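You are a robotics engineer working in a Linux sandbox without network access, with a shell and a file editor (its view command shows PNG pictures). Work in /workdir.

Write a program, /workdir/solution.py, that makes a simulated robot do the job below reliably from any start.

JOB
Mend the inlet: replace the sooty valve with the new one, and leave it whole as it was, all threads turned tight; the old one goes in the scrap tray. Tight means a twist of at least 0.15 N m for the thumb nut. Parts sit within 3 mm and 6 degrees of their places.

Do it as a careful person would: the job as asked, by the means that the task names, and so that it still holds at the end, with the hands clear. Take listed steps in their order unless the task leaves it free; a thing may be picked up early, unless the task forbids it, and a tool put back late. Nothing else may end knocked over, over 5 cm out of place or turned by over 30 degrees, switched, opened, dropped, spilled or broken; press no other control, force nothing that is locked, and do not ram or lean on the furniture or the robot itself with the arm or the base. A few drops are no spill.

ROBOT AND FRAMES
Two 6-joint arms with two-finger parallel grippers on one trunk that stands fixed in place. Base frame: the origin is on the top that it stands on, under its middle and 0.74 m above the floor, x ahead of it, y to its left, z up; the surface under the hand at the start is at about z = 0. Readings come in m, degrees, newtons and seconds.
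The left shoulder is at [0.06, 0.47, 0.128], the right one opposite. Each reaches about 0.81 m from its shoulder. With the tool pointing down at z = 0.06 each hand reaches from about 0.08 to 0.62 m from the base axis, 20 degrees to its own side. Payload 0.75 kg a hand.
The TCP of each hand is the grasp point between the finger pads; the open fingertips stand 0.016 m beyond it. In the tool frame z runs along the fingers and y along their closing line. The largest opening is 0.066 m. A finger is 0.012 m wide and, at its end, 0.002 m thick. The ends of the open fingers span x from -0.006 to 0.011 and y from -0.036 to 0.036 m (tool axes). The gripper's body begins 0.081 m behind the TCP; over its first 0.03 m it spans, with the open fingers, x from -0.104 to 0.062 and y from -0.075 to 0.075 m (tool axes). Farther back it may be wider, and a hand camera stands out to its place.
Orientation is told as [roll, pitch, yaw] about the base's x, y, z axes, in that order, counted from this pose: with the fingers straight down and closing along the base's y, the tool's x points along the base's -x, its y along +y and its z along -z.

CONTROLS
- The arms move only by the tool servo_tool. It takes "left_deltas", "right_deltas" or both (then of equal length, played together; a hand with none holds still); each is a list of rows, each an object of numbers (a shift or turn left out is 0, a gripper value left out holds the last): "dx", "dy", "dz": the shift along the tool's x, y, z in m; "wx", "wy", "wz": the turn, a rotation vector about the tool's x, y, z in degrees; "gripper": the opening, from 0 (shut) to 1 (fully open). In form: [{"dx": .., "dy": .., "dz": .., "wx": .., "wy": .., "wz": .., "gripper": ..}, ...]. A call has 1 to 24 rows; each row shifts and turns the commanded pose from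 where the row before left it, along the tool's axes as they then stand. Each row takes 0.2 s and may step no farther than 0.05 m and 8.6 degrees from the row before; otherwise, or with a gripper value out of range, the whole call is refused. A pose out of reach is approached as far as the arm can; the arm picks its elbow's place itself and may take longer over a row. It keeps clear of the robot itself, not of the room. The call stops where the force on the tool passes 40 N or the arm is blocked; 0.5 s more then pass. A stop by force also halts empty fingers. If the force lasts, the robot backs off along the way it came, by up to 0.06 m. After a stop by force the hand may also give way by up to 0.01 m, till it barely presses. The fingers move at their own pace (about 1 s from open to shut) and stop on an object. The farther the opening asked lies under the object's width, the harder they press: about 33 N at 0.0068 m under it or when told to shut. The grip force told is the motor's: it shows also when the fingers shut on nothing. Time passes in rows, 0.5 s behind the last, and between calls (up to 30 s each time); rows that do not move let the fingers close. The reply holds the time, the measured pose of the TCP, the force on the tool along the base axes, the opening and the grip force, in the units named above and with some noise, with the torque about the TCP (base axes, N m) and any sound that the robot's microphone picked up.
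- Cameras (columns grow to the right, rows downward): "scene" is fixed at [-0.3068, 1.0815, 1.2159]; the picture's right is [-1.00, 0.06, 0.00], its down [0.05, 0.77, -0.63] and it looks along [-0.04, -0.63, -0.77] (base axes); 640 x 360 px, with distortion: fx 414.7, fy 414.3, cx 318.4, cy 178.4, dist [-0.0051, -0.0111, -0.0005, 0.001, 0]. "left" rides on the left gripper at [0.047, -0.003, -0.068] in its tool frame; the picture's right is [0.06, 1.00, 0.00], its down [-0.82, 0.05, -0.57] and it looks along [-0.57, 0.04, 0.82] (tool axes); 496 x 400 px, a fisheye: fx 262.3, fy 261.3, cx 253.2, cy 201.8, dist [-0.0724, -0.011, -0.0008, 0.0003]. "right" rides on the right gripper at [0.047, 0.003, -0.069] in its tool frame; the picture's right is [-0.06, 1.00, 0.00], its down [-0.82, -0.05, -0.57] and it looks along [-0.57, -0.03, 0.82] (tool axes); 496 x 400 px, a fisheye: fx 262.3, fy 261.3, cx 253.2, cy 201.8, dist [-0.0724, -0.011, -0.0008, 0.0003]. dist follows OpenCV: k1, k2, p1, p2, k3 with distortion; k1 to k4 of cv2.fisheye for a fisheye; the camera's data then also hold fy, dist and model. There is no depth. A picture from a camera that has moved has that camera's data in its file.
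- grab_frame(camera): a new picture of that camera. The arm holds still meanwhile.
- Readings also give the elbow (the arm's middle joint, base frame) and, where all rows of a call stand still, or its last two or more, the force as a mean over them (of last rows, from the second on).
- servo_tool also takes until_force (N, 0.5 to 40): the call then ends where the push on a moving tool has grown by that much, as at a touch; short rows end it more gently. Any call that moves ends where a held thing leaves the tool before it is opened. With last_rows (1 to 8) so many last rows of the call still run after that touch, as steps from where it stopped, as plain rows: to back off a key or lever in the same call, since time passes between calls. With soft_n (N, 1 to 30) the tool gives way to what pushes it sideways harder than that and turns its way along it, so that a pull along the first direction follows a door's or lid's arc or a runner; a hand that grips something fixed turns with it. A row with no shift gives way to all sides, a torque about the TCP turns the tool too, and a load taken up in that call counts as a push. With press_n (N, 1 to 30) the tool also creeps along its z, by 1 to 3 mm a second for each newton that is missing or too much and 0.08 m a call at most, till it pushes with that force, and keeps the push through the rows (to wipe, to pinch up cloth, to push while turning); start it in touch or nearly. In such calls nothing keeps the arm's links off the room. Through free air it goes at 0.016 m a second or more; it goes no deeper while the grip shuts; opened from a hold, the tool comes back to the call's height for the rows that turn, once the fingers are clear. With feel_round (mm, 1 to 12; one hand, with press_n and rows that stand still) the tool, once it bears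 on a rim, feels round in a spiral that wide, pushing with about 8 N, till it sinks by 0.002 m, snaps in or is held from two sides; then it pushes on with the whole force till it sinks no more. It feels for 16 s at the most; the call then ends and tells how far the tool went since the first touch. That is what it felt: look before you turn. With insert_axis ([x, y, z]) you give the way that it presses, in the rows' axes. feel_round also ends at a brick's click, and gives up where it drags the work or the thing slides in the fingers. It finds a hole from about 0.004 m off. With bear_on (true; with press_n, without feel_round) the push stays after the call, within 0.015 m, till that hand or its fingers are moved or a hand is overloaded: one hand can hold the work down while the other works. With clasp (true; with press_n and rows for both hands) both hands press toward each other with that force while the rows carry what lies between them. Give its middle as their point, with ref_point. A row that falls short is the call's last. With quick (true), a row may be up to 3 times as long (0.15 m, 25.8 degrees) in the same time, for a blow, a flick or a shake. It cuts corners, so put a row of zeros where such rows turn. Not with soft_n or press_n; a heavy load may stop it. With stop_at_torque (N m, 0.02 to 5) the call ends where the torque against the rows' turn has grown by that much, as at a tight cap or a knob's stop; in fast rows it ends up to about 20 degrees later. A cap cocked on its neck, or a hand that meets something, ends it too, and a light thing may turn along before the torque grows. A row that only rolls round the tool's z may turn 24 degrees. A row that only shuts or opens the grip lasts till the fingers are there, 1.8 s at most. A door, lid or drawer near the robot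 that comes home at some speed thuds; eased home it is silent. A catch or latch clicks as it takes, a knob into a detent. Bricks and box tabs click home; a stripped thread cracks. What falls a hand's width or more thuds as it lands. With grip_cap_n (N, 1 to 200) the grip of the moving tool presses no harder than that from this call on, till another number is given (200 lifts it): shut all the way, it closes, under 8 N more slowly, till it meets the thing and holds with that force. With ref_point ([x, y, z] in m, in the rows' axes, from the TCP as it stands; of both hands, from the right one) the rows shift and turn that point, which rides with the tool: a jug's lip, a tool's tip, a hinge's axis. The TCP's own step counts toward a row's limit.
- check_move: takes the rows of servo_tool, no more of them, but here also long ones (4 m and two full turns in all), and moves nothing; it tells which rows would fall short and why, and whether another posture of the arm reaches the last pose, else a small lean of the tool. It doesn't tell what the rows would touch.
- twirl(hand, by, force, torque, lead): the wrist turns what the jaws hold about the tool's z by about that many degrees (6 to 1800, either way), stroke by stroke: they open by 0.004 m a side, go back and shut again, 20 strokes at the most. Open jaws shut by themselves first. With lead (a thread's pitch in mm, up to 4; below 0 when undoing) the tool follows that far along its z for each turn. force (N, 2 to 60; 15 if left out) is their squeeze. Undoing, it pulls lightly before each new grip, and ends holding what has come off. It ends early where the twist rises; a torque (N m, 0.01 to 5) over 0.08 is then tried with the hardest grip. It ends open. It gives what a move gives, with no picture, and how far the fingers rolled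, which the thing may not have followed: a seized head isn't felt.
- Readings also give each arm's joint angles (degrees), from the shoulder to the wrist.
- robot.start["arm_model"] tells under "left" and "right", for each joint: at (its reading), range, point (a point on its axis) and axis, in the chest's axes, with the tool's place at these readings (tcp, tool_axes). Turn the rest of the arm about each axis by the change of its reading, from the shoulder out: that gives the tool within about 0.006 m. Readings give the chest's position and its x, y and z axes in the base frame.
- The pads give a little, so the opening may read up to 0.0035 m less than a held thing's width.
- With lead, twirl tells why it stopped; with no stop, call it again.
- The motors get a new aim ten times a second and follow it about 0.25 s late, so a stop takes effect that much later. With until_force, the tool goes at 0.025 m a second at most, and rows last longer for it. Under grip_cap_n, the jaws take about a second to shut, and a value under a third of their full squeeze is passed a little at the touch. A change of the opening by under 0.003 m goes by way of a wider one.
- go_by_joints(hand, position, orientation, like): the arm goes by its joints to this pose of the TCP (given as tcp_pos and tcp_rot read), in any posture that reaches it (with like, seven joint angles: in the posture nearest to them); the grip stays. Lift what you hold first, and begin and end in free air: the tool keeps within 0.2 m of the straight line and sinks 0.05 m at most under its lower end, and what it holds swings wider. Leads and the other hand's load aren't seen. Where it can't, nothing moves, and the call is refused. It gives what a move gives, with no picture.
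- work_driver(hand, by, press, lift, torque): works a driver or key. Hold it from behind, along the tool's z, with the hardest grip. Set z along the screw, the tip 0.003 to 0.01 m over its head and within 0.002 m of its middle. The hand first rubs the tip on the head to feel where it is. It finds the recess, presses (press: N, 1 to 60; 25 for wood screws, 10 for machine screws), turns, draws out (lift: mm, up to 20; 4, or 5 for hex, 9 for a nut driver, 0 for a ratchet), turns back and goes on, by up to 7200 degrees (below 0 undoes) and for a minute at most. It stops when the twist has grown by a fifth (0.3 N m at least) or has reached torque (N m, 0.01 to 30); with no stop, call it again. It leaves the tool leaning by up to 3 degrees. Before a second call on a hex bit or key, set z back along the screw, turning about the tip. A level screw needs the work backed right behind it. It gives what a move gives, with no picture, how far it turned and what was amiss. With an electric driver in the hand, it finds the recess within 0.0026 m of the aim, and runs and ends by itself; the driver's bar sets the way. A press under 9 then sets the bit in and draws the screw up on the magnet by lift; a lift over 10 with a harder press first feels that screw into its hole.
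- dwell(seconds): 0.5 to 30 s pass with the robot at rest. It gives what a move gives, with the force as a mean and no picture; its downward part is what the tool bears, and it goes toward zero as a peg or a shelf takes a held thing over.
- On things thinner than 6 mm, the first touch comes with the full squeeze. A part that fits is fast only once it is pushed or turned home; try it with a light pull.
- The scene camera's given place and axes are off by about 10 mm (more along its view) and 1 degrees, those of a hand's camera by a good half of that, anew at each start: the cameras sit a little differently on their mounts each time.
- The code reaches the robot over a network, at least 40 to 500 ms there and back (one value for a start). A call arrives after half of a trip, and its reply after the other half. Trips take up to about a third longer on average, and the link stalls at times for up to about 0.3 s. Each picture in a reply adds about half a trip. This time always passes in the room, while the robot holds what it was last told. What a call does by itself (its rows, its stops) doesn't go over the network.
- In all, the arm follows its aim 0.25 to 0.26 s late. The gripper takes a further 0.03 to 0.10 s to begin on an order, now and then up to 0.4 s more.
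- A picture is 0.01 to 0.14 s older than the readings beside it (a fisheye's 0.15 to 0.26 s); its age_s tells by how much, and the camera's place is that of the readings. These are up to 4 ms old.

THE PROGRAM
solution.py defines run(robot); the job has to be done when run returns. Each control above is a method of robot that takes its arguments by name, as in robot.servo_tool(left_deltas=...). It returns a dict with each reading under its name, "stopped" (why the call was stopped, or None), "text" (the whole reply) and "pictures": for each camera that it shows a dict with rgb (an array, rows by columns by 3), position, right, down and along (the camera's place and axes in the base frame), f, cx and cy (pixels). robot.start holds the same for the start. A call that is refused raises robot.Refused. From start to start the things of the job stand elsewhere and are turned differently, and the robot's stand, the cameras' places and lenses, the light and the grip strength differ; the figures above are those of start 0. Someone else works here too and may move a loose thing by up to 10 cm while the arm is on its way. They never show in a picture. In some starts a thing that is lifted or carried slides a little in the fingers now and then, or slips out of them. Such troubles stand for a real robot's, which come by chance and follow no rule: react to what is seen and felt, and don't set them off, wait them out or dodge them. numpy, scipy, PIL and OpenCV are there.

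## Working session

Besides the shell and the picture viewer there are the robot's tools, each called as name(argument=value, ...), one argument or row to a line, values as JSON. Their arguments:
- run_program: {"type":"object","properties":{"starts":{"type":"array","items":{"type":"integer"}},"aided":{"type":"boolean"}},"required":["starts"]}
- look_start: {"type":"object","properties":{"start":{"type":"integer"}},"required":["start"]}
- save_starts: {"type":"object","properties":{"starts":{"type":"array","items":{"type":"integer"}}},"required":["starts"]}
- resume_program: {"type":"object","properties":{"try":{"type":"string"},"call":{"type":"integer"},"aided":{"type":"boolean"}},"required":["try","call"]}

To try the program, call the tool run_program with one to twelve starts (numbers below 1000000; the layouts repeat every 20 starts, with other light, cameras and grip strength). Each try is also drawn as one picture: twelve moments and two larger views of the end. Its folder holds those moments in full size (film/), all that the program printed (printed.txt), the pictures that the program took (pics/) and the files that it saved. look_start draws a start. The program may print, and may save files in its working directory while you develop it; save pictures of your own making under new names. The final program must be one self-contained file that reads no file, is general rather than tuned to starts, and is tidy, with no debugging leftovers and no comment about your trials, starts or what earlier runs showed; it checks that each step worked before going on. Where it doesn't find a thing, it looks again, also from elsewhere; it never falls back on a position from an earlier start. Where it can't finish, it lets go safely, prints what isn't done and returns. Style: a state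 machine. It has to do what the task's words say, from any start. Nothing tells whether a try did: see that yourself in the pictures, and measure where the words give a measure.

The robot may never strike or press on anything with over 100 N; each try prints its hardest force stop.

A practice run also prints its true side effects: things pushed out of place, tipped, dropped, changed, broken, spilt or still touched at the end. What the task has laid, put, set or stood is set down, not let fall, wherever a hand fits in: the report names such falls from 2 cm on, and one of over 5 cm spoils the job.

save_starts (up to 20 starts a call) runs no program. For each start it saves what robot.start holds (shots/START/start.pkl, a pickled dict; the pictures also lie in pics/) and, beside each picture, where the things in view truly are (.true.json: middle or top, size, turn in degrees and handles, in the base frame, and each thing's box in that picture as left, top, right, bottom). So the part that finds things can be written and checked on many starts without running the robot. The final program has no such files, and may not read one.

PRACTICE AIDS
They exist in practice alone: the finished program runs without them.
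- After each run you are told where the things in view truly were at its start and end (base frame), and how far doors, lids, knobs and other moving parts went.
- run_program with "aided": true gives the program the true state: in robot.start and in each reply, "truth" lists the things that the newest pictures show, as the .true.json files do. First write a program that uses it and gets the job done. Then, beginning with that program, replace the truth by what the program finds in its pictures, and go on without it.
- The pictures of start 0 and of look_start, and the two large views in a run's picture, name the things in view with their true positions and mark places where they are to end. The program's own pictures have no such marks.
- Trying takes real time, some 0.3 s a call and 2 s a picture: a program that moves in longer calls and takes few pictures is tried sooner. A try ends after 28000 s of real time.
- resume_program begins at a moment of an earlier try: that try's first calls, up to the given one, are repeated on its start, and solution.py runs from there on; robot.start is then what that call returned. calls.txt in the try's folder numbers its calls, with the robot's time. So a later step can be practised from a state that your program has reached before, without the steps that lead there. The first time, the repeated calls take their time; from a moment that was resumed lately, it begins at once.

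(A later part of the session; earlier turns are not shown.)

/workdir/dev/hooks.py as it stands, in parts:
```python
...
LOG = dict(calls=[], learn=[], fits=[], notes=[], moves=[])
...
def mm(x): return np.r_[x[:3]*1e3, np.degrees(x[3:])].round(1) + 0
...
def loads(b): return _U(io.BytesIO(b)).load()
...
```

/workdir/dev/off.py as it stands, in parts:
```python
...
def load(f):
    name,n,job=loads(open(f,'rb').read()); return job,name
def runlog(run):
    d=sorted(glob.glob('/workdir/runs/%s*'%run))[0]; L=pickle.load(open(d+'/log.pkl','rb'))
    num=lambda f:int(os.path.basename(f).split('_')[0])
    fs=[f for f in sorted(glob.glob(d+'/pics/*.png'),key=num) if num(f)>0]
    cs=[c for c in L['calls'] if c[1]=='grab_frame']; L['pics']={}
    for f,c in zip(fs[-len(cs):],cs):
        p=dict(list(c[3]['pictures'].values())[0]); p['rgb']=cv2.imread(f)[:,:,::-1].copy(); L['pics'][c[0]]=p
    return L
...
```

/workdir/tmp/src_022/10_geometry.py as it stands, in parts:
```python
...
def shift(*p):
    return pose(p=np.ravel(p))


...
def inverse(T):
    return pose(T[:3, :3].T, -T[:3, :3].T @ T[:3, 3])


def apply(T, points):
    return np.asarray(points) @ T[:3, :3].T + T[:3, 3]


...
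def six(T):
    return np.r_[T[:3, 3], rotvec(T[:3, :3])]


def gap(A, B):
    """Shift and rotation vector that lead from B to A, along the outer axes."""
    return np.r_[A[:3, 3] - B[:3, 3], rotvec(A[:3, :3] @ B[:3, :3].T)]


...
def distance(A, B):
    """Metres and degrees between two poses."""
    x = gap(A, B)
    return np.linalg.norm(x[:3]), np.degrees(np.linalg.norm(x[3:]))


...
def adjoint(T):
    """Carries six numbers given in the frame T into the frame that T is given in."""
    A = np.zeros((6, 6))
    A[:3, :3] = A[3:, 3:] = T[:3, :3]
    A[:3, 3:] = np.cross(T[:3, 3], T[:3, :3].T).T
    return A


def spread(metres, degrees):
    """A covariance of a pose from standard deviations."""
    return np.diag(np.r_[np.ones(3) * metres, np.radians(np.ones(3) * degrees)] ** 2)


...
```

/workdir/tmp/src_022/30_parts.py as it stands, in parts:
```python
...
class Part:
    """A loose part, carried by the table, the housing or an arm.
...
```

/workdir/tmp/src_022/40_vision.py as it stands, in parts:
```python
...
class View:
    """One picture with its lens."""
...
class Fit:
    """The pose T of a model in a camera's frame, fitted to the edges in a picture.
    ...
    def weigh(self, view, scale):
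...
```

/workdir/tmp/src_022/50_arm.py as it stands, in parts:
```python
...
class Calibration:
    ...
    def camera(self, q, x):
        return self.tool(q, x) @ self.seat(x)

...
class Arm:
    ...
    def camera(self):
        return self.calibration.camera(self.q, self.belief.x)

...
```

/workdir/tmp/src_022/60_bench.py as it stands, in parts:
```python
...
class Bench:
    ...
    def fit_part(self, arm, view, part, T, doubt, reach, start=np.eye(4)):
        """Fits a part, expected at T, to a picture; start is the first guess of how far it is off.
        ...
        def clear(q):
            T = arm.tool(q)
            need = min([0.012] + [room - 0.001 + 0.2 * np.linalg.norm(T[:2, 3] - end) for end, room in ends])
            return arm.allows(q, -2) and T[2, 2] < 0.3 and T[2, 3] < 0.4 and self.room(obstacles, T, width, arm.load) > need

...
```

```bash
cd /workdir; cat > dev/t28.py <<'E'
"""compare reaches in the hold fit: python3 dev/t28.py RUN.."""
from off import *
def holds(run):
    L=runlog(run)
    for n,name,b in pickle.load(open('/workdir/tmp/holds/%s.pkl'%run,'rb')):
        job=loads(b); arm=job.arms[name=='right']; v=View(L['pics'][n],arm.gains); v.id=(n,name); v.q=arm.q
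        yield n,job,arm,v
if __name__=='__main__':
  for run in sys.argv[1:]:
    for n,job,arm,v in holds(run):
        part=arm.load
        pinch = inverse(part.offset) @ shift(apply(part.offset, part.grasp.contact))
        doubt = adjoint(pinch) @ spread((0.002, 0.0006, 0.003), (1.5, 6, 1.5)) @ adjoint(pinch).T
        F=[job.fit_part(arm,v,part,part.place,doubt,r) for r in (12,3)]
        d=distance(F[0].place,F[1].place)
        if d[0]>.0005 or min(f.share for f in F)<.7:
            print(run[-2:],n,part.name,' | '.join('%d/%d sc %.0f su %.1f %s'%(f.good,f.sought,f.score,f.surprise,mm(gap(f.place,part.place))) for f in F),flush=True)
        for x in LOG.values(): x.clear()
E
cd dev; (python3 t28.py 022_start52 022_start41 022_start42 022_start43 022_start44 022_start45 > ../tmp/a.txt 2>&1 &  python3 t28.py 022_start46 022_start47 022_start48 022_start49 022_start50 022_start51 > ../tmp/b.txt 2>&1; wait); cat ../tmp/a.txt ../tmp/b.txt | tr -s ' ' | cut -c1-170
```

```text
52 117 thumb nut 66/96 sc 52 su 0.5 [ 0. -0.2 -1.4 0.5 -0.9 0.1] | 62/92 sc 50 su 0.8 [ 0. -0.2 -1.7 0.4 -1.6 0.6]
52 183 new valve 61/85 sc 54 su 0.4 [ 0. -1.2 0.5 -0.4 0.7 0.1] | 59/84 sc 52 su 0.5 [-0.3 -1.1 0. -0.9 1.3 0.7]
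52 379 manifold 93/140 sc 89 su 0.0 [0. 0. 0. 0. 0. 0.] | 90/142 sc 88 su 0.0 [ 0. 0. 0. -0.1 0. 0. ]
52 387 manifold 62/151 sc 54 su 2.7 [ 1. -1.3 -1. -1.7 -1.5 -0.2] | 66/154 sc 52 su 1.6 [ 0.4 0.4 -0.3 1.8 -1. 0.1]
52 389 manifold 89/151 sc 75 su 8.9 [ 1.8 -1.4 1. -4.4 -3.3 1. ] | 66/153 sc 52 su 1.2 [ 0.6 0.4 -0.4 1.5 -1.3 0.2]
52 400 manifold 101/180 sc 89 su 2.9 [-0.4 0.2 2.1 2.2 0.4 -0.2] | 99/184 sc 84 su 1.0 [-0.1 -0.1 1. 1.1 0.5 -0.4]
52 404 manifold 96/183 sc 84 su 3.3 [-0.3 0.3 2. 2.5 0.3 -0.2] | 98/183 sc 83 su 2.1 [-0.1 0.3 1.1 2.1 0.4 -0.3]
52 408 manifold 99/186 sc 88 su 0.3 [ 0.3 -0.4 1.2 -0.3 -0.1 -0.1] | 102/187 sc 89 su 2.8 [ 0. 0.5 1.1 2.6 0.3 -0.2]
52 412 manifold 98/180 sc 84 su 3.0 [ 0.6 0. 2.8 2.1 -0.9 -0.5] | 91/186 sc 82 su 2.0 [ 0. 0.3 1.1 2.1 0.3 -0.3]
52 416 manifold 95/180 sc 82 su 3.4 [ 0.6 0.1 2.7 2.3 -0.8 -0.5] | 83/184 sc 74 su 3.6 [-0.1 0.6 1.5 2.8 0.4 -0.2]
52 420 manifold 98/182 sc 88 su 3.9 [-0.3 0.4 2. 2.8 0.4 -0.3] | 98/184 sc 87 su 3.6 [-0.2 0.4 1.8 2.7 0.4 -0.3]
41 123 thumb nut 63/101 sc 54 su 1.4 [ 0.6 -0.4 -1.3 -0.6 -1.7 -0.2] | 64/102 sc 55 su 1.3 [ 0.6 -0.4 -1.3 -0.5 -1.7 -0.3]
41 377 thumb nut 59/79 sc 51 su 1.1 [-0.5 0.5 0.4 2.6 0.9 0.8] | 52/82 sc 48 su 2.1 [-0.3 -0.4 0. 2.2 1.3 2.1]
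41 393 thumb nut 72/105 sc 56 su 0.1 [ 0.2 0.1 -0.2 -0.1 -0.1 -0.5] | 75/105 sc 56 su 0.1 [ 0.1 0.1 -0.2 -0.2 -0.1 -0.5]
41 399 thumb nut 66/101 sc 58 su 0.0 [-0.1 -0.1 0. -0.2 0.2 0.2] | 68/101 sc 58 su 0.0 [-0.1 -0.1 0.1 -0.2 0.2 0.1]
41 404 thumb nut 66/101 sc 58 su 0.4 [ 0. -0.1 -0.8 0.4 -1. 0. ] | 67/102 sc 59 su 0.3 [ 0. -0.1 -0.7 0.3 -0.9 0.2]
42 132 thumb nut 69/101 sc 55 su 0.2 [ 0.5 0.2 -0.7 -0.3 -0.3 -0.2] | 67/101 sc 54 su 0.3 [ 0.5 0. -1. -0.3 -0.6 0. ]
42 254 new valve 217/253 sc 189 su 1.3 [ 0. -1. -2.8 -2.5 -0.6 0.2] | 156/257 sc 134 su 0.6 [ 0. -0.8 -2. -1.4 0.2 0.1]
42 468 thumb nut 65/95 sc 53 su 0.8 [-0.6 -0.9 -0.2 -1.9 0.7 0. ] | 64/95 sc 50 su 0.4 [-0.5 -0.8 0.1 -1.8 1. 0.4]
42 470 thumb nut 59/88 sc 49 su 0.0 [-0.1 0. -0.1 0. 0.1 0.1] | 60/88 sc 49 su 0.0 [-0.1 0. -0.2 0. 0.1 0. ]
42 478 thumb nut 63/92 sc 50 su 1.2 [-1.3 -1.5 0.9 -3.5 4. 0.5] | 62/92 sc 48 su 0.9 [-1.4 -1.5 0.6 -3.2 3.8 0.4]
42 480 thumb nut 63/95 sc 54 su 0.1 [ 0.2 0.1 0.6 0. 0.2 -0.1] | 64/96 sc 54 su 0.1 [ 0.2 0.1 0.7 0. 0.2 -0.1]
42 485 thumb nut 57/99 sc 49 su 0.5 [-1.3 -1.4 0.1 -2.6 2.6 0.6] | 60/102 sc 51 su 0.5 [-1.3 -1.4 0.2 -2.8 2.7 0.4]
42 487 thumb nut 62/97 sc 52 su 0.1 [ 0.4 0.5 -0.1 1. -0.9 0.1] | 61/98 sc 50 su 0.1 [ 0.4 0.4 -0.2 0.9 -0.9 0.1]
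42 491 thumb nut 63/97 sc 53 su 0.4 [ 0.3 -0.4 0.1 -0.9 -0.5 0.1] | 62/97 sc 52 su 0.3 [ 0.2 -0.3 0. -0.7 -0.4 0.2]
42 495 thumb nut 52/95 sc 45 su 0.2 [-0.3 0. -0.4 0.3 0.3 0.3] | 56/96 sc 47 su 0.4 [-0.2 0.4 -0.5 1. 0. 0.3]
42 540 thumb nut 69/102 sc 59 su 0.1 [ 0.1 -0.1 -0.3 -0.4 -0.3 -0.2] | 68/103 sc 57 su 0.1 [ 0.1 -0.1 -0.4 -0.3 -0.2 -0.1]
43 219 new valve 197/244 sc 169 su 1.3 [ 0. -0.3 -2.7 0. -0.8 0.4] | 150/248 sc 112 su 0.6 [-0.1 -0.2 -2.2 -0.3 -0.2 0.1]
44 312 thumb nut 47/70 sc 46 su 0.2 [ 0.2 -0.3 -0.7 -0.1 0.3 -0.1] | 49/70 sc 47 su 0.1 [ 0. -0.4 -0.5 0.2 -0.2 0. ]
44 315 thumb nut 48/72 sc 46 su 1.3 [ 0.4 -1.2 -4.4 -5. -0.3 -0.4] | 53/76 sc 49 su 0.2 [-0.4 0.2 1.8 2.3 0. 0.7]
44 330 thumb nut 56/86 sc 49 su 0.3 [-0.5 -0.1 -0.6 -0.7 -1.3 0.3] | 60/85 sc 54 su 1.1 [ 1. -0.5 -1.5 0.6 -2.5 -0.2]
44 342 thumb nut 24/81 sc 22 su 0.3 [ 0.6 1.1 1.2 -0.1 0. 0. ] | 24/80 sc 22 su 0.5 [ 0.7 1.2 1.1 -0.1 -0.1 0. ]
44 344 thumb nut 44/84 sc 37 su 3.6 [-0.2 1.7 5.1 0.7 -0.4 0.4] | 30/79 sc 26 su 0.6 [ 0.6 -0.6 -1.2 -0.4 -0.4 0.5]
44 475 thumb nut 60/84 sc 51 su 0.0 [ 0. 0.1 -0.2 0.1 -0.1 0.1] | 58/85 sc 52 su 0.0 [ 0. -0.1 0. 0.4 0. 0.1]
44 549 thumb nut 59/87 sc 53 su 0.5 [ 2. -1.1 0. -1.4 -3.1 0.1] | 53/87 sc 48 su 0.5 [ 1.1 -0.2 -0.8 -0.4 -2.5 0.2]
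45 63 thumb nut 76/94 sc 63 su 0.4 [ 0.1 0.1 0. -1.3 -0.4 -0.1] | 72/92 sc 61 su 0.1 [ 0. -0.1 0.6 -0.5 0. 0.1]
45 118 thumb nut 77/107 sc 62 su 0.3 [ 1. 0.4 -0.1 0.2 -0.1 -0.2] | 74/107 sc 59 su 0.2 [ 0.9 0.5 -0.6 0.6 -1.1 0.4]
45 141 manifold 110/154 sc 94 su 0.4 [ 1.5 -0.1 1.6 -0.1 -2.4 -0.1] | 120/155 sc 111 su 0.0 [ 0.1 0. 0.1 0. -0.1 0. ]
45 163 sooty valve 149/158 sc 142 su 1.5 [ 0. -0.1 -3.6 0.1 0.1 0.1] | 107/160 sc 102 su 1.5 [-0.1 -0.1 -3.7 0. 0. 0.1]
45 214 manifold 110/155 sc 93 su 0.9 [ 2.3 0.1 2.1 0.3 -2.9 -0.1] | 116/156 sc 110 su 0.2 [ 0.8 0.1 0.5 0.3 -0.3 -0.1]
45 216 manifold 134/155 sc 120 su 0.4 [-1.7 0. -1.4 -0.2 2.5 0.1] | 98/154 sc 86 su 0.0 [-0.1 0. 0.1 0. 0. 0. ]
45 339 thumb nut 72/105 sc 60 su 0.1 [ 0.3 0.2 0.6 -0.1 0.1 -0.4] | 78/103 sc 64 su 0.1 [ 0.4 0.2 0.7 -0.1 0.2 0. ]
45 345 thumb nut 71/104 sc 58 su 0.1 [-0.1 -0.2 -0.2 0. -0.2 -0.3] | 74/103 sc 57 su 0.1 [ 0. -0.1 0. -0.2 0.1 -0.3]
46 259 manifold 114/154 sc 106 su 2.8 [ 1.2 -0.1 4.6 0.1 0. -0.2] | 30/140 sc 26 su 2.6 [ 1.3 -0.1 4.4 -0.1 -0.1 -0.4]
47 137 thumb nut 72/78 sc 55 su 6.9 [ 0.1 -0.1 -7.8 -0.9 -0.3 0.1] | 11/83 sc 10 su 0.3 [ 0.1 -1.5 -0.6 -2.4 0.1 0. ]
47 211 new valve 62/89 sc 55 su 0.9 [ 0.3 -0.4 0.9 -0.8 0.9 0.2] | 63/89 sc 57 su 0.8 [ 0.3 -0.4 0.9 -0.8 0.9 0.2]
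48 199 manifold 82/123 sc 77 su 1.8 [ 0.4 0.1 3.2 -0.1 -4.7 -0.1] | 85/125 sc 80 su 1.8 [ 0.4 0.1 3.2 -0.2 -4.7 0. ]
48 476 thumb nut 78/91 sc 62 su 0.9 [ 0.6 0.6 -0.2 -1. -0.4 -0.4] | 76/93 sc 61 su 0.7 [ 0.5 0.4 0.3 -0.7 -0.6 -0.3]
49 251 thumb nut 75/107 sc 60 su 0.3 [ 0.1 -0.2 0.3 -0.1 -0.4 -0.6] | 71/107 sc 59 su 0.3 [ 0.2 -0.2 0.3 0.1 -0.3 -0.7]
49 360 thumb nut 75/98 sc 56 su 0.2 [ 0.1 -0.2 0. -0.8 -0.3 -0.3] | 65/97 sc 58 su 0.1 [ 0. -0.3 0.5 0.1 -0.1 -0.2]
49 371 thumb nut 60/94 sc 52 su 0.2 [ 0.3 -0.3 0.5 0.1 -0.5 -0.2] | 60/94 sc 51 su 0.3 [ 0.3 -0.4 0.6 0.1 -0.6 -0.2]
49 374 thumb nut 85/99 sc 65 su 4.3 [-0.5 -1.5 0.7 -2.7 1.5 0. ] | 74/95 sc 58 su 2.6 [-0.5 -0.9 0.7 -1.8 1.5 0.4]
50 67 thumb nut 70/78 sc 59 su 1.0 [-0.2 0.2 -2.9 0.1 0.1 0.2] | 62/81 sc 47 su 1.6 [-0.2 -0.1 -3.6 0.9 0.8 0.3]
50 157 manifold 83/122 sc 74 su 0.1 [ 0.4 -0.1 0.9 -0.1 -0.4 0. ] | 83/122 sc 74 su 0.1 [ 0.4 -0.1 0.9 -0.1 -0.4 0. ]
50 243 new valve 183/225 sc 170 su 2.2 [ 0.2 0.1 -3.7 1.4 -0.8 -0.2] | 71/227 sc 59 su 0.7 [ 0. 0.1 -1.5 -2.2 -0.7 -0.2]
50 390 thumb nut 66/83 sc 56 su 0.4 [ 0.3 0.2 -1.9 0.2 0. -0.2] | 41/85 sc 37 su 0.5 [ 1.3 0.5 0.6 0. -0.1 0. ]
50 404 thumb nut 64/81 sc 50 su 2.1 [ 0.7 -0.4 -0.1 -1.6 -2. -0.2] | 55/77 sc 44 su 1.3 [ 0.5 -0.6 -0.5 -1.4 -1.5 0. ]
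51 120 thumb nut 66/96 sc 56 su 0.4 [ 0.9 0.7 -1.3 0.4 -0.8 -0.2] | 50/97 sc 40 su 0.3 [ 1.1 0.8 -0.9 0.9 -1.5 -0.1]
51 176 sooty valve 121/124 sc 112 su 3.6 [-0.1 0.1 -5.6 1.8 0. -0.2] | 87/127 sc 73 su 3.1 [ 0.4 0.2 -3.3 5.5 -0.2 -1.1]
51 242 manifold 89/169 sc 78 su 2.7 [ 0. -1.9 0.1 0. 2.2 -0.8] | 88/165 sc 71 su 0.9 [-0.1 -1.7 0.4 -0.2 1. -0.5]
51 272 manifold 124/172 sc 110 su 0.2 [-0.5 0.1 0. -0.2 -0.5 0.1] | 115/172 sc 104 su 0.1 [-0.1 0.1 0. -0.3 -0.1 0.2]
```

```bash
cd /workdir; python3 dev/show.py 022_start52 370 377 -c 2 -s 3 -k 110 20 390 250 -m 1
```

```text
(no output)
```

View /workdir/tmp/m.png

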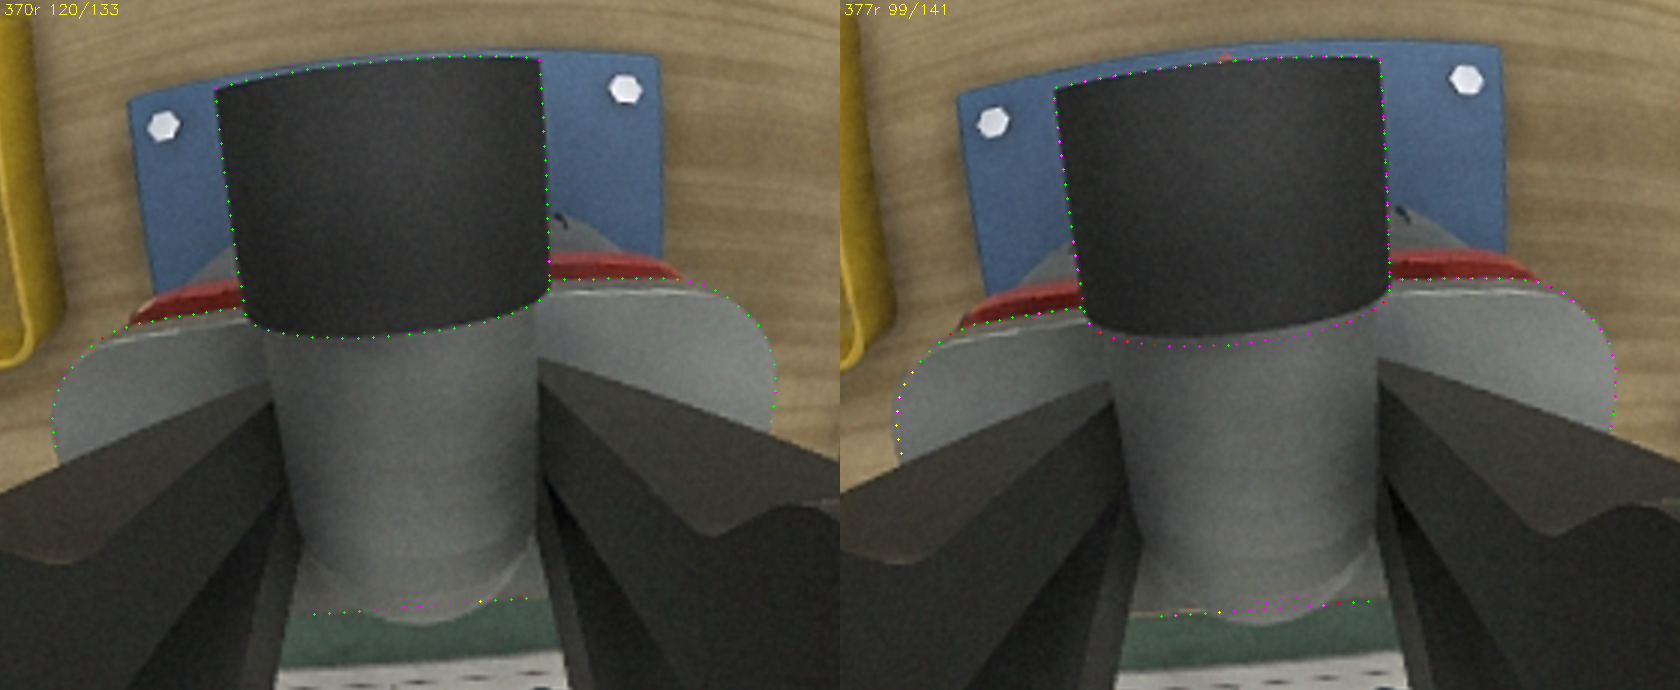

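```bash
cd /workdir; cat src/20_shapes.py; cd dev; cat > t29.py <<'E'
from t28 import *
for n,job,arm,v in holds('022_start52'):
    if n not in (370,377): continue
    part=arm.load
    pinch = inverse(part.offset) @ shift(apply(part.offset, part.grasp.contact))
    doubt = adjoint(pinch) @ spread((0.002, 0.0006, 0.003), (1.5, 6, 1.5)) @ adjoint(pinch).T
    print(n,mm(six(part.offset@part.grasp.T)),mm(six(inverse(arm.camera)@part.place)))
    _m=Fit.match
    def m(s,view,lines,reach):
        _m(s,view,lines,reach); s.weigh(view,1); print('  ',round(reach,1),s.sought,len(s.points),(abs(s.misses)<1).sum(),mm(gap(arm.camera@s.T,part.place)),np.sort(abs(s.misses))[-12:].round(1))
    Fit.match=m
    for r in (12,3): job.fit_part(arm,v,part,part.place,doubt,r)
    Fit.match=_m
E
python3 t29.py
```

```text
# ------------------------------------------------------------------ shapes

class Lump:
    """A convex piece of one colour; a piece without colour only hides and blocks."""

    def __init__(self, corners, colour=None):
        corners = np.asarray(corners, float)
        hull = ConvexHull(corners)
        self.corners, self.colour = corners[hull.vertices], colour
        self.planes = np.unique(hull.equations.round(6), axis=0)
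        self.middle = self.corners.mean(0)
        self.radius = np.linalg.norm(self.corners - self.middle, axis=1).max()

    def outline(self, eye, step):
        """Points of the silhouette seen from eye, with tangents and outward normals."""
        look = unit(self.middle - eye)
        a = unit(np.cross(look, np.eye(3)[np.argmin(abs(look))]))
        rays = self.corners - eye
        flat = rays @ np.c_[a, np.cross(look, a)] / np.maximum(rays @ look, 1e-3)[:, None]
        ring = cv2.convexHull((flat * 1000).astype(np.float32), returnPoints=False).ravel()
        loop = self.corners[np.r_[ring, ring[0]]]
        run = np.r_[0, np.cumsum(np.linalg.norm(np.diff(flat[np.r_[ring, ring[0]]], axis=0), axis=1))]
        at = np.arange(step / 2, run[-1], step)
        k = np.searchsorted(run, at) - 1
        side = loop[k + 1] - loop[k]
        points = loop[k] + side * ((at - run[k]) / (run[k + 1] - run[k]))[:, None]
        out = unit(np.cross(side, points - eye))
        return points, unit(side), out * np.sign(((points - self.middle) * out).sum(1))[:, None]

    def hides(self, eye, points, margin):
        """Which points lie behind this piece, grown by margin."""
        rays = points - eye
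        room = margin - self.planes[:, 3] - self.planes[:, :3] @ eye
        rate = rays @ self.planes[:, :3].T
        with np.errstate(divide="ignore", invalid="ignore"):
            at = room / rate
        enter = np.where(rate < 0, at, 0).max(1)
        leave = np.where(rate >= 0, at, 1e9).min(1)
        return (enter < leave) & (enter < 1 - 2.5 * max(margin, 0.0003) / np.linalg.norm(rays, axis=1))

    def clearance(self, points):
        return (points @ self.planes[:, :3].T + self.planes[:, 3]).max(1)


class Mark:
    """A closed line on a face that looks up, with the colours inside and outside it."""

    def __init__(self, corners, z, inside, outside):
        self.loop = np.c_[np.vstack([corners, corners[:1]]), np.full(len(corners) + 1, z)]
        self.run = np.r_[0, np.cumsum(np.linalg.norm(np.diff(self.loop, axis=0), axis=1))]
        self.size, self.inside, self.outside = np.ptp(corners, axis=0).min(), inside, outside

    def outline(self, eye, step):
        """Points of the line with tangents and outward normals; none if it looks too thin from eye."""
        far, facing = np.linalg.norm(eye - self.loop[0]), unit(eye - self.loop[0])[2]
        at = np.arange(step * far / 3, self.run[-1] if facing > max(0.3, 0.022 * far / self.size) else 0, 0.75 * step * far)
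        k = np.searchsorted(self.run, at) - 1
        tangents = unit(self.loop[k + 1] - self.loop[k])
        return self.loop[k] + tangents * (at - self.run[k])[:, None], tangents, np.cross(tangents, Z)


class Shape:
    def __init__(self, lumps, marks=()):
        self.lumps, self.marks = list(lumps), list(marks)
        self.corners = np.vstack([lump.corners for lump in self.lumps])

    def hides(self, eye, points, margin):
        return np.any([lump.hides(eye, points, margin) for lump in self.lumps], axis=0)

    def clearance(self, points, far=0.05):
        """The least distance of the points from the shape, or far if it is more."""
        least = far
        for lump in self.lumps:
            near = points[((points - lump.middle) ** 2).sum(1) < (lump.radius + far) ** 2]
            if len(near):
                least = min(least, lump.clearance(near).min())
        return least

    def skin(self, step):
        """Points spread over the surface."""
        points = []
        for lump in self.lumps:
            for a, b, c in lump.corners[ConvexHull(lump.corners).simplices]:
                n = int(np.ceil(max(np.linalg.norm([b - a, c - a, c - b], axis=1)) / step))
                points += [a + (b - a) * i / n + (c - a) * j / n for i in range(n + 1) for j in range(n + 1 - i)]
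        points = np.array(points)
        return points[np.unique(np.round(points / step), axis=0, return_index=True)[1]]

    def edges(self, eye, step):
        """The lines that eye can see: points, tangents, outward normals, colour inside, colour outside."""
        lines = [(*lump.outline(eye, step), lump.colour, None, lump) for lump in self.lumps if lump.colour]
        lines += [(*mark.outline(eye, step), mark.inside, mark.outside, None) for mark in self.marks]
        for points, tangents, out, inside, outside, own in lines:
            seen = ~self.hides(eye, points, -0.0002)
            for lump in self.lumps:
                if own and lump is not own and lump.colour == inside:
                    seen &= ~lump.hides(eye, eye + 3 * (points + 0.0008 * out - eye), 0)
            yield points[seen], tangents[seen], out[seen], inside, outside


def ring(r, x=0.0, y=0.0, n=24):
    a = np.arange(n) * 2 * np.pi / n
    return np.c_[x + r * np.cos(a), y + r * np.sin(a)]


def rounded(hx, hy, r):
    a = np.linspace(0, np.pi / 2, 7)
    return np.vstack([np.c_[sx * (hx - r) + r * np.cos(a + k * np.pi / 2), sy * (hy - r) + r * np.sin(a + k * np.pi / 2)]
                      for k, (sx, sy) in enumerate([(1, 1), (-1, 1), (-1, -1), (1, -1)])])


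def prism(outline, low, high, colour=None, at=np.eye(4)):
    return Lump(apply(at, [(x, y, z) for z in (low, high) for x, y in outline]), colour)


def block(xs, ys, zs, colour=None):
    return Lump(list(itertools.product(xs, ys, zs)), colour)
370 [ 0.8  0.2 -1.5  2.7 -0.5 -0.7] [  -2.1  -13.6  107.5 -112.3 -103.2  -34.7]
   12.0 132 132 117 [0. 0. 0. 0. 0. 0.] [2.  2.4 2.5 2.8 3.  3.4 3.7 4.3 5.  5.5 5.8 6.4]
   7.2 131 131 117 [ 0.2  0.   0.3  0.  -0.4  0. ] [1.6 1.6 1.9 2.2 2.5 2.8 2.8 3.5 4.1 4.6 4.9 5.5]
   4.3 131 126 117 [ 0.1  0.   0.1  0.1 -0.2  0. ] [0.6 0.6 0.7 1.3 1.3 1.4 1.8 2.  2.3 2.5 3.1 3.3]
   3.5 132 126 119 [0.  0.  0.  0.1 0.  0. ] [0.4 0.5 0.6 0.7 0.7 1.  1.6 1.7 1.8 2.4 2.6 2.6]
   2.5 132 124 120 [0.  0.  0.  0.1 0.  0. ] [0.4 0.4 0.4 0.5 0.5 0.6 0.7 0.8 1.  1.5 1.7 1.9]
   3.5 132 126 119 [0. 0. 0. 0. 0. 0.] [0.4 0.5 0.7 0.7 0.8 1.1 1.5 1.7 2.  2.4 2.5 2.8]
   2.5 132 124 120 [0.  0.  0.  0.1 0.  0. ] [0.4 0.4 0.4 0.5 0.5 0.6 0.7 0.8 1.1 1.6 1.7 1.9]
377 [ 0.8  0.2 -1.6  2.5 -0.2 -0.7] [  -2.1  -13.5  107.3 -112.  -103.1  -34.7]
   12.0 132 130 116 [0. 0. 0. 0. 0. 0.] [1.3 1.5 1.8 2.3 2.5 2.6 3.5 4.2 5.3 5.4 5.6 6.4]
   7.2 131 129 117 [ 0.2  0.   0.3 -0.1 -0.4  0.1] [1.1 1.2 1.4 1.5 1.9 2.4 2.5 3.3 4.3 4.6 4.6 5.5]
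   4.3 132 127 118 [ 0.1  0.   0.2 -0.1 -0.2  0.1] [0.7 0.9 0.9 1.1 1.1 1.2 1.7 2.  2.5 2.9 3.  3.6]
   3.5 132 124 118 [ 0.1  0.   0.1 -0.1 -0.1  0.1] [0.6 0.7 0.7 0.7 0.9 0.9 1.2 1.3 1.4 2.  2.3 3.2]
   2.5 132 124 120 [ 0.   0.   0.1 -0.1 -0.1  0. ] [0.5 0.5 0.6 0.7 0.7 0.8 0.9 0.9 1.3 1.3 1.5 2. ]
   3.5 132 124 116 [0. 0. 0. 0. 0. 0.] [0.6 0.6 0.6 0.8 1.1 1.1 1.3 1.5 1.8 2.3 2.5 2.6]
   2.5 132 123 119 [ 0.   0.   0.1 -0.1 -0.1  0. ] [0.5 0.5 0.6 0.7 0.8 0.8 0.9 0.9 1.3 1.3 1.5 2.1]
```

```bash
cd /workdir/dev; cat > t29.py <<'E'
from t28 import *
L=runlog('022_start52')
for n,job,arm,v in holds('022_start52'):
    if n not in (370,377,379): continue
    part=arm.load
    F=[f for f in L['fits'] if f['id'] and f['id'][0]==n and f.get('part')]
    print(n,len(F),mm(gap(F[0]['prior'],inverse(arm.camera)@part.place)),F[0]['good'],F[0]['sought'],F[0]['score'],F[0]['gains'],arm.gains, np.linalg.det(F[0]['prior'][:3,:3]),np.linalg.det(F[0]['T'][:3,:3]), np.linalg.svd(F[0]['T'][:3,:3])[1],np.linalg.svd(part.offset[:3,:3])[1])
E
python3 t29.py; cat ../src/10_geometry.py
```

```text
370 1 [0. 0. 0. 0. 0. 0.] 120 133 103.9073418198462 [0.98   0.9719 1.0518] [0.98   0.9719 1.0518] 0.9967769595516786 0.9903620091433203 [1.0038 0.9952 0.9914] [1.0013 0.9984 0.9971]
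377 1 [0. 0. 0. 0. 0. 0.] 99 141 91.5273809118997 [0.98   0.9719 1.0518] [0.98   0.9719 1.0518] 0.9903620091433196 0.9713638047518858 [1.0113 0.9858 0.9743] [1.0038 0.9952 0.9914]
379 1 [0. 0. 0. 0. 0. 0.] 105 154 90.95066219065586 [0.98   0.9719 1.0518] [0.98   0.9719 1.0518] 0.971363804751885 0.9165280267032705 [1.0343 0.958  0.925 ] [1.0113 0.9858 0.9743]
import itertools
from collections import Counter

import cv2
import numpy as np
from scipy.linalg import block_diag
from scipy.spatial import ConvexHull
from scipy.spatial.transform import Rotation

X, Y, Z = np.eye(3)
DOWN = np.diag([-1.0, 1.0, -1.0])


# ------------------------------------------------------------------ rigid motions

def pose(R=np.eye(3), p=(0, 0, 0)):
    T = np.eye(4)
    T[:3, :3], T[:3, 3] = R, p
    return T


def shift(*p):
    return pose(p=np.ravel(p))


def turn(axis, degrees):
    return pose(cv2.Rodrigues(np.radians(degrees) * np.asarray(axis))[0])


def inverse(T):
    return pose(T[:3, :3].T, -T[:3, :3].T @ T[:3, 3])


def apply(T, points):
    return np.asarray(points) @ T[:3, :3].T + T[:3, 3]


def unit(v):
    return v / (np.linalg.norm(v, axis=-1, keepdims=True) + 1e-12)


def rotvec(R):
    return Rotation.from_matrix(R).as_rotvec()


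def nudge(x):
    """The pose that six numbers (shift, rotation vector) stand for."""
    return pose(cv2.Rodrigues(x[3:])[0], x[:3])


def six(T):
    return np.r_[T[:3, 3], rotvec(T[:3, :3])]


def gap(A, B):
    """Shift and rotation vector that lead from B to A, along the outer axes."""
    return np.r_[A[:3, 3] - B[:3, 3], rotvec(A[:3, :3] @ B[:3, :3].T)]


def moved(T, x):
    return pose(cv2.Rodrigues(x[3:])[0] @ T[:3, :3], T[:3, 3] + x[:3])


def distance(A, B):
    """Metres and degrees between two poses."""
    x = gap(A, B)
    return np.linalg.norm(x[:3]), np.degrees(np.linalg.norm(x[3:]))


def angle(a, b):
    return np.degrees(np.arccos(np.clip(unit(a) @ unit(b), -1, 1)))


def aligning(a, b):
    """The least rotation that lays direction a along b."""
    axis = np.cross(a, b)
    return turn(unit(axis if np.linalg.norm(axis) > 1e-6 else np.cross(a, (0.6, 0.8, 0.1))), angle(a, b))


def adjoint(T):
    """Carries six numbers given in the frame T into the frame that T is given in."""
    A = np.zeros((6, 6))
    A[:3, :3] = A[3:, 3:] = T[:3, :3]
    A[:3, 3:] = np.cross(T[:3, 3], T[:3, :3].T).T
    return A


def spread(metres, degrees):
    """A covariance of a pose from standard deviations."""
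    return np.diag(np.r_[np.ones(3) * metres, np.radians(np.ones(3) * degrees)] ** 2)


def around(point, covariance):
    """A covariance of a pose that is meant about a point of the model."""
    A = adjoint(shift(point))
    return A @ covariance @ A.T


def raised(T, height):
    return shift(0, 0, height) @ T


def downward(p, yaw=0.0):
    """A tool pose at p with the fingers straight down."""
    return shift(p) @ turn(Z, yaw) @ pose(DOWN)


def between(A, B, step, degrees):
    """Poses on the straight way from A to B, without A."""
    metres, turned = distance(A, B)
    n = max(1, int(np.ceil(max(metres / step, turned / degrees))))
    x = gap(B, A)
    return [moved(A, x * i / n) for i in range(1, n + 1)]
```

```bash
cd /workdir
cat dev/sub.py; cd dev; cat > t30.py <<'E'
import glob,re,numpy as np,pickle
rows=[]
for d in sorted(glob.glob('/workdir/runs/01[6-9]_*')+glob.glob('/workdir/runs/02[0-9]_*')):
    try: N=open(d+'/notes.txt').read().split('\n')
    except Exception: continue
    L=pickle.load(open(d+'/log.pkl','rb')); M={m['n']:m for m in L['moves']}
    state=None;k=0
    for l in N:
        w=l.split()
        if len(w)<3: continue
        if w[1]=='==': state=w[2];k=0
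        if w[1]=='over': over=np.array(re.findall(r'-?\d+\.\d*',l.split('over')[1]),float); n=int(w[0])
        if w[1]=='seen':
            s=np.array(re.findall(r'-?\d+\.\d*',l.split('seen')[1]),float); m=M.get(n+1)
            if m is None or len(s)<7: continue
            a=m['q'][0]; r=np.array([np.cos(a),np.sin(a)]); t=np.array([-r[1],r[0]])
            rows.append((state,m['arm'],d[-11:],k,over[:2]@r,over[:2]@t,over[2],s[:2]@r,s[:2]@t,s[2],s[6],over[0],over[1],np.degrees(m['q']-m['goal']))); k+=1
for st in ('fit_valve','fit_manifold','start_nut'):
  for arm in('left','right'):
    R=[r for r in rows if r[0]==st and r[1]==arm]
    if not R: continue
    A=np.array([r[3:13] for r in R]); ok=A[:,7]<-1.5
    print(st,arm,len(R),'first-try ok %d/%d'%(ok[A[:,0]==0].sum(),(A[:,0]==0).sum()))
    for nm,s in(('in',ok),('part',~ok&(A[:,7]<-.5)),('out',A[:,7]>=-.5)):
        if s.any(): print('   ',nm,s.sum(),'over r,t,z',A[s,1:4].mean(0).round(1),A[s,1:4].std(0).round(1),'drift',(A[s,4:6]-A[s,1:3]).mean(0).round(1),(A[s,4:6]-A[s,1:3]).std(0).round(1),'seen',A[s,4:7].mean(0).round(1),A[s,4:7].std(0).round(1))
    print('    joint miss (in)',np.mean([r[13] for r,o in zip(R,ok) if o],0).round(2),np.std([r[13] for r,o in zip(R,ok) if o],0).round(2))
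    for lo,hi in((-9,-1),(-1,-.4),(-.4,.4),(.4,1),(1,9)):
        s=(A[:,1]>=lo)&(A[:,1]<hi)&(abs(A[:,2])<1); print('      r',lo,hi,'%d/%d'%(ok[s].sum(),s.sum()),end='')
    print()
E
python3 t30.py
```

```text
def sub(f,*pairs):
    s=open(f).read()
    for a,b in zip(pairs[::2],pairs[1::2]):
        assert a in s,(f,a)
        s=s.replace(a,b)
    open(f,'w').write(s)
def cut(f,a,b,new):
    s=open(f).read(); i=s.index(a); j=s.index(b,i) if b else len(s)
    open(f,'w').write(s[:i]+new+s[j:])
fit_valve left 23 first-try ok 10/14
    in 14 over r,t,z [-0.2 -0.1  5.4] [0.5 0.6 0.9] drift [ 0.1 -0. ] [0.7 0.6] seen [-0.1 -0.1 -4.1] [0.7 0.5 1.1]
    part 1 over r,t,z [0.  0.9 7.1] [0. 0. 0.] drift [-0.1 -1.1] [0. 0.] seen [-0.  -0.2 -0.6] [0. 0. 0.]
    out 8 over r,t,z [0.6 0.3 6.4] [0.8 0.9 1.1] drift [2.2 0. ] [1.3 0.3] seen [2.7 0.4 2.6] [1.2 1.  0.1]
    joint miss (in) [-0.01 -0.1  -0.08 -0.01  0.09  0.04] [0.06 0.14 0.22 0.06 0.18 0.12]
      r -9 -1 1/1      r -1 -0.4 2/3      r -0.4 0.4 8/11      r 0.4 1 1/2      r 1 9 0/2
fit_valve right 48 first-try ok 5/15
    in 16 over r,t,z [-0.6 -0.3  5.5] [0.5 0.8 0.9] drift [0.6 0. ] [0.6 0.5] seen [ 0.  -0.2 -4.1] [0.5 0.5 1.2]
    out 32 over r,t,z [ 0.2 -0.1  5.6] [0.5 1.1 0.6] drift [2.  0.2] [1.2 0.5] seen [2.2 0.1 2.5] [1.2 1.1 0.8]
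    joint miss (in) [-0.01 -0.09 -0.1   0.06  0.05 -0.02] [0.05 0.11 0.16 0.11 0.12 0.12]
      r -9 -1 3/3      r -1 -0.4 3/3      r -0.4 0.4 5/18      r 0.4 1 0/5      r 1 9 0/0
fit_manifold left 24 first-try ok 10/15
    in 15 over r,t,z [-0.1 -0.3  2.3] [0.4 0.8 1.3] drift [-0.1 -0.1] [0.7 0.7] seen [-0.2 -0.4 -4.6] [0.6 0.5 1.3]
    part 2 over r,t,z [0.4 0.6 2.6] [0.1 0.1 0.2] drift [ 0.5 -0.3] [1.  0.2] seen [ 0.9  0.3 -0.6] [0.9 0.3 0.6]
    out 7 over r,t,z [0.2 0.5 3.1] [0.8 0.6 0.7] drift [ 1.7 -0. ] [0.4 0.3] seen [1.9 0.5 0.2] [0.5 0.7 0.2]
    joint miss (in) [-0.02 -0.08 -0.03 -0.01  0.01  0.02] [0.06 0.14 0.25 0.07 0.15 0.07]
      r -9 -1 1/2      r -1 -0.4 2/2      r -0.4 0.4 8/12      r 0.4 1 2/3      r 1 9 0/1
fit_manifold right 29 first-try ok 12/13
    in 15 over r,t,z [-0.5  0.   2.7] [0.6 0.6 1.3] drift [0.5 0.4] [0.8 0.6] seen [-0.   0.4 -3.8] [0.6 0.4 2.2]
    part 1 over r,t,z [ 0.  -0.2  3.3] [0. 0. 0.] drift [-0.1  0.5] [0. 0.] seen [-0.1  0.3 -0.8] [0. 0. 0.]
    out 13 over r,t,z [0.4 0.3 2.9] [1.  1.3 1.1] drift [1.6 0. ] [0.7 0.7] seen [2.  0.3 0.5] [1.3 1.5 0.5]
    joint miss (in) [ 0.01 -0.12 -0.11  0.05  0.1  -0.03] [0.08 0.13 0.48 0.11 0.37 0.16]
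      r -9 -1 2/3      r -1 -0.4 2/3      r -0.4 0.4 9/10      r 0.4 1 0/2      r 1 9 0/2
start_nut left 39 first-try ok 18/23
    in 24 over r,t,z [-0.1  0.   2.4] [0.6 0.5 0.9] drift [ 0.2 -0.3] [0.4 0.6] seen [ 0.1 -0.2 -3.8] [0.4 0.5 0.8]
    part 7 over r,t,z [0.1 0.2 2.8] [0.9 0.7 0.4] drift [0.7 0.1] [0.9 0.4] seen [ 0.8  0.3 -0.9] [0.4 0.8 0.4]
    out 8 over r,t,z [0.3 0.2 2.2] [0.8 0.7 0.6] drift [0.8 0.2] [0.7 0.2] seen [ 1.1  0.4 -0. ] [1.4 0.8 0.4]
    joint miss (in) [-0.03 -0.14 -0.1   0.    0.1   0.04] [0.06 0.12 0.2  0.09 0.2  0.15]
      r -9 -1 2/4      r -1 -0.4 6/7      r -0.4 0.4 13/17      r 0.4 1 3/6      r 1 9 0/3
start_nut right 64 first-try ok 25/31
    in 36 over r,t,z [-0.2 -0.4  1.8] [0.7 0.6 1.7] drift [ 0.4 -0.2] [0.7 0.6] seen [ 0.2 -0.6 -3.5] [0.4 0.6 0.8]
    part 8 over r,t,z [-0.5 -0.2  2.8] [1.  0.9 0.6] drift [ 1.4 -0.5] [0.8 0.8] seen [ 0.9 -0.7 -0.8] [0.9 1.4 0.9]
    out 20 over r,t,z [0.5 0.2 2.9] [0.8 0.9 0.9] drift [0.9 0. ] [1.2 0.8] seen [1.4 0.2 0.1] [1.  1.2 0.7]
    joint miss (in) [-0.   -0.18 -0.09 -0.01  0.1   0.02] [0.07 0.21 0.44 0.08 0.34 0.08]
      r -9 -1 4/5      r -1 -0.4 7/8      r -0.4 0.4 14/23      r 0.4 1 5/8      r 1 9 0/2
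```

```bash
cd /workdir/dev; cat > t29.py <<'E'
import glob,pickle,numpy as np
for d in sorted(glob.glob('/workdir/runs/02[12]_*')):
    L=pickle.load(open(d+'/log.pkl','rb'))
    e=[(abs(np.linalg.svd(f['T'][:3,:3])[1]-1).max(),f['id'][0] if f['id'] else 0,f.get('part')) for f in L['fits']]
    print(d[-11:],'%.1e %s %s'%max(e,key=lambda x:x[0]))
E
python3 t29.py; cd ..; grep -E "^(3[0-4][0-9]) " runs/022_start44/notes.txt | grep -v "look" | cut -c1-140 | head -60; python3 dev/show.py 022_start44 315 330 336 342 344 -c 3 -s 1.2 -m 1
```

```text
021_start13 3.5e-04 607 thumb nut
021_start14 1.1e-09 441 thumb nut
021_start15 2.8e-15 64 thumb nut
021_start16 4.7e-11 266 manifold
021_start17 2.5e-12 299 thumb nut
021_start18 1.4e-11 408 manifold
021_start19 1.1e-14 73 thumb nut
021_start20 9.9e-12 231 new valve
021_start22 2.3e-09 436 thumb nut
021_start23 3.4e-10 314 new valve
021_start26 1.6e-13 286 manifold
021_start30 1.1e-10 603 sooty valve
022_start41 8.1e-12 407 thumb nut
022_start42 1.2e-06 543 thumb nut
022_start43 3.6e-10 256 new valve
022_start44 7.8e-08 549 thumb nut
022_start45 2.8e-12 348 thumb nut
022_start46 4.4e-11 286 manifold
022_start47 5.6e-10 266 new valve
022_start48 1.6e-08 400 thumb nut
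022_start49 1.6e-12 265 thumb nut
022_start50 5.3e-11 253 new valve
022_start51 2.6e-12 398 thumb nut
022_start52 5.0e-01 416 manifold
300 fit thumb nut 21/26 moved [-0.1 2. -0.9 0.9 1.4 -7.7] tilt 79
300 found thumb nut False [0.4 36.1 127.4 0.3 -1. 154.6]
300 == search
302 fit thumb nut 35/42 moved [-2.3 3. 3.6 1.4 3.2 -6.4] tilt 79
302 fit thumb nut 40/41 moved [1.7 -0.3 3.7 0.5 -1.8 8.9] tilt 77
302 fit thumb nut 39/41 moved [5.6 -5.2 2.2 0.7 5. 21.9] tilt 82
302 found thumb nut True [93.6 45.3 21.4 29. 92.6 116.]
302 == start_nut
302 plan thumb nut none at [93.6 45.3 21.4 29. 92.6 116.] cpu 1.2
302 == rearrange
302 plan thumb nut left g144 [-94. 316. 6.] right g2 [-106. 24. 113.] to [-0. -39. 117.] cpu 9.0
302 plan thumb nut left g65 [94. 45. 21.] to [-94. 316. 6.] cpu 0.7
304 fit thumb nut 64/70 moved [0.6 -1.7 0.1 0. 1.2 0.] tilt 78
304 plan thumb nut none at [94.7 43.4 19.4 30.5 93.3 116.3] cpu 0.7
304 == rearrange
304 plan thumb nut left g73 [-165. 218. 6.] to [-94. 316. 6.] cpu 1.1
304 plan thumb nut left g253 [95. 43. 19.] to [-165. 218. 6.] cpu 1.5
306 fit thumb nut 65/68 moved [0.3 -0.3 -0.6 -0.6 1.1 -0.8] tilt 79
309 close 0.0209 0.022
312 fit thumb nut 47/70 moved [0.2 -0.3 -0.7 -0.1 0.3 -0.1] tilt 79
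312 fit thumb nut 52/75 moved [0.2 -0.3 -0.7 0.1 0.5 0.] tilt 79
312 fit thumb nut 52/77 moved [0.2 -0.3 -0.7 0.1 0.4 0.] tilt 79
312 fit thumb nut 48/71 moved [0.2 -0.3 -0.7 -0.1 0.4 -0.1] tilt 79
312 fit thumb nut 62/89 moved [-2.7 -1.1 3.3 -3. 2.7 -1.6] tilt 82
312 fit thumb nut 49/72 moved [0.2 -0.3 -0.6 -0.1 0.5 0.1] tilt 79
312 fit thumb nut 53/76 moved [0.2 -0.3 -0.7 0. 0.4 0.] tilt 79
312 fit thumb nut 55/81 moved [0.2 -0.3 -0.7 0.1 0.3 -0.1] tilt 79
312 fit thumb nut 47/70 moved [0.2 -0.3 -0.7 -0.1 0.4 -0.1] tilt 79
312 fit thumb nut 62/88 moved [0.2 -0.3 -0.7 0.1 0.4 -0.1] tilt 79
312 fit thumb nut 48/71 moved [0.2 -0.3 -0.7 -0.1 0.4 -0.1] tilt 79
312 fit thumb nut 48/71 moved [0.2 -0.3 -0.7 0. 0.3 -0.2] tilt 79
312 fit thumb nut 48/72 moved [0.1 -0.3 -0.7 0.1 0.4 -0.1] tilt 79
312 fit thumb nut 49/72 moved [0.2 -0.3 -0.7 -0.1 0.4 -0.1] tilt 79
312 fit thumb nut 60/87 moved [-2.8 -1.2 3.3 -2.7 2.4 -1.6] tilt 82
312 fit thumb nut 54/78 moved [-1.6 0.3 3.7 -3.8 3.3 -2.2] tilt 84
312 fit thumb nut 44/75 moved [2.7 1. -3.4 19.4 -17.4 10.] tilt 53
312 fit thumb nut 72/95 moved [-1.6 0.3 3.6 -3.7 3.4 -2.1] tilt 84
312 fit thumb nut 41/74 moved [2.4 0.7 -3.4 18.6 -16.4 9.3] tilt 54
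312 fit thumb nut 55/73 moved [-0.1 -0.4 -0.5 0.2 0.1 0.1] tilt 78
312 fit thumb nut 56/78 moved [0.1 -0.3 -0.6 0.1 0.5 0.1] tilt 79
312 fit thumb nut 48/73 moved [-1.3 1. 4.3 -6.1 5.6 -3.2] tilt 87
312 fit thumb nut 61/85 moved [-1.6 0.4 3.7 -4.1 3.5 -2.2] tilt 84
312 hold 0.0206 [-1.7 -0.1 -1.2 0. 5.2 0.2]
315 fit thumb nut 48/72 moved [0.4 -1.2 -4.4 -5. -0.3 -0.4] tilt 73
315 fit thumb nut 51/74 moved [0.4 -1.2 -4.4 -5. -0.3 -0.3] tilt 73
315 fit thumb nut 51/75 moved [0.4 -1.2 -4.4 -5.1 -0.2 -0.4] tilt 73
315 fit thumb nut 51/72 moved [0.4 -1.2 -4.4 -5. -0.3 -0.2] tilt 73
315 fit thumb nut 54/87 moved [-0.4 2.5 1. 0.7 -0.1 0.4] tilt 79
315 fit thumb nut 52/76 moved [0.4 -1.2 -4.4 -5. -0.2 -0.3] tilt 73
315 fit thumb nut 53/79 moved [0.4 -1.2 -4.4 -5. -0.2 -0.4] tilt 73
315 fit thumb nut 50/72 moved [0.4 -1.2 -4.4 -5. -0.5 -0.3] tilt 73
315 fit thumb nut 60/91 moved [-0.4 0.2 1.8 3. -0.1 0.8] tilt 81
315 fit thumb nut 50/72 moved [0.4 -1.2 -4.4 -5. -0.5 -0.3] tilt 73
315 fit thumb nut 50/73 moved [0.4 -1.2 -4.4 -5.1 -0.5 -0.3] tilt 73
315 fit thumb nut 49/73 moved [0.4 -1.2 -4.4 -5. -0.5 -0.3] tilt 73
315 fit thumb nut 52/73 moved [-0.4 0.2 1.9 2.7 0. 0.7] tilt 81
315 fit thumb nut 53/86 moved [-0.4 2.5 1.1 1.9 0.2 0.3] tilt 80
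315 fit thumb nut 44/78 moved [0.6 -3.1 -5.8 -32.1 -0.8 -4.1] tilt 46
315 fit thumb nut 63/94 moved [-0.4 0.1 1.8 3.1 0.1 0.8] tilt 81
315 fit thumb nut 43/64 moved [-0.7 -1.4 3.9 19. 0.4 3.2] tilt 97
```

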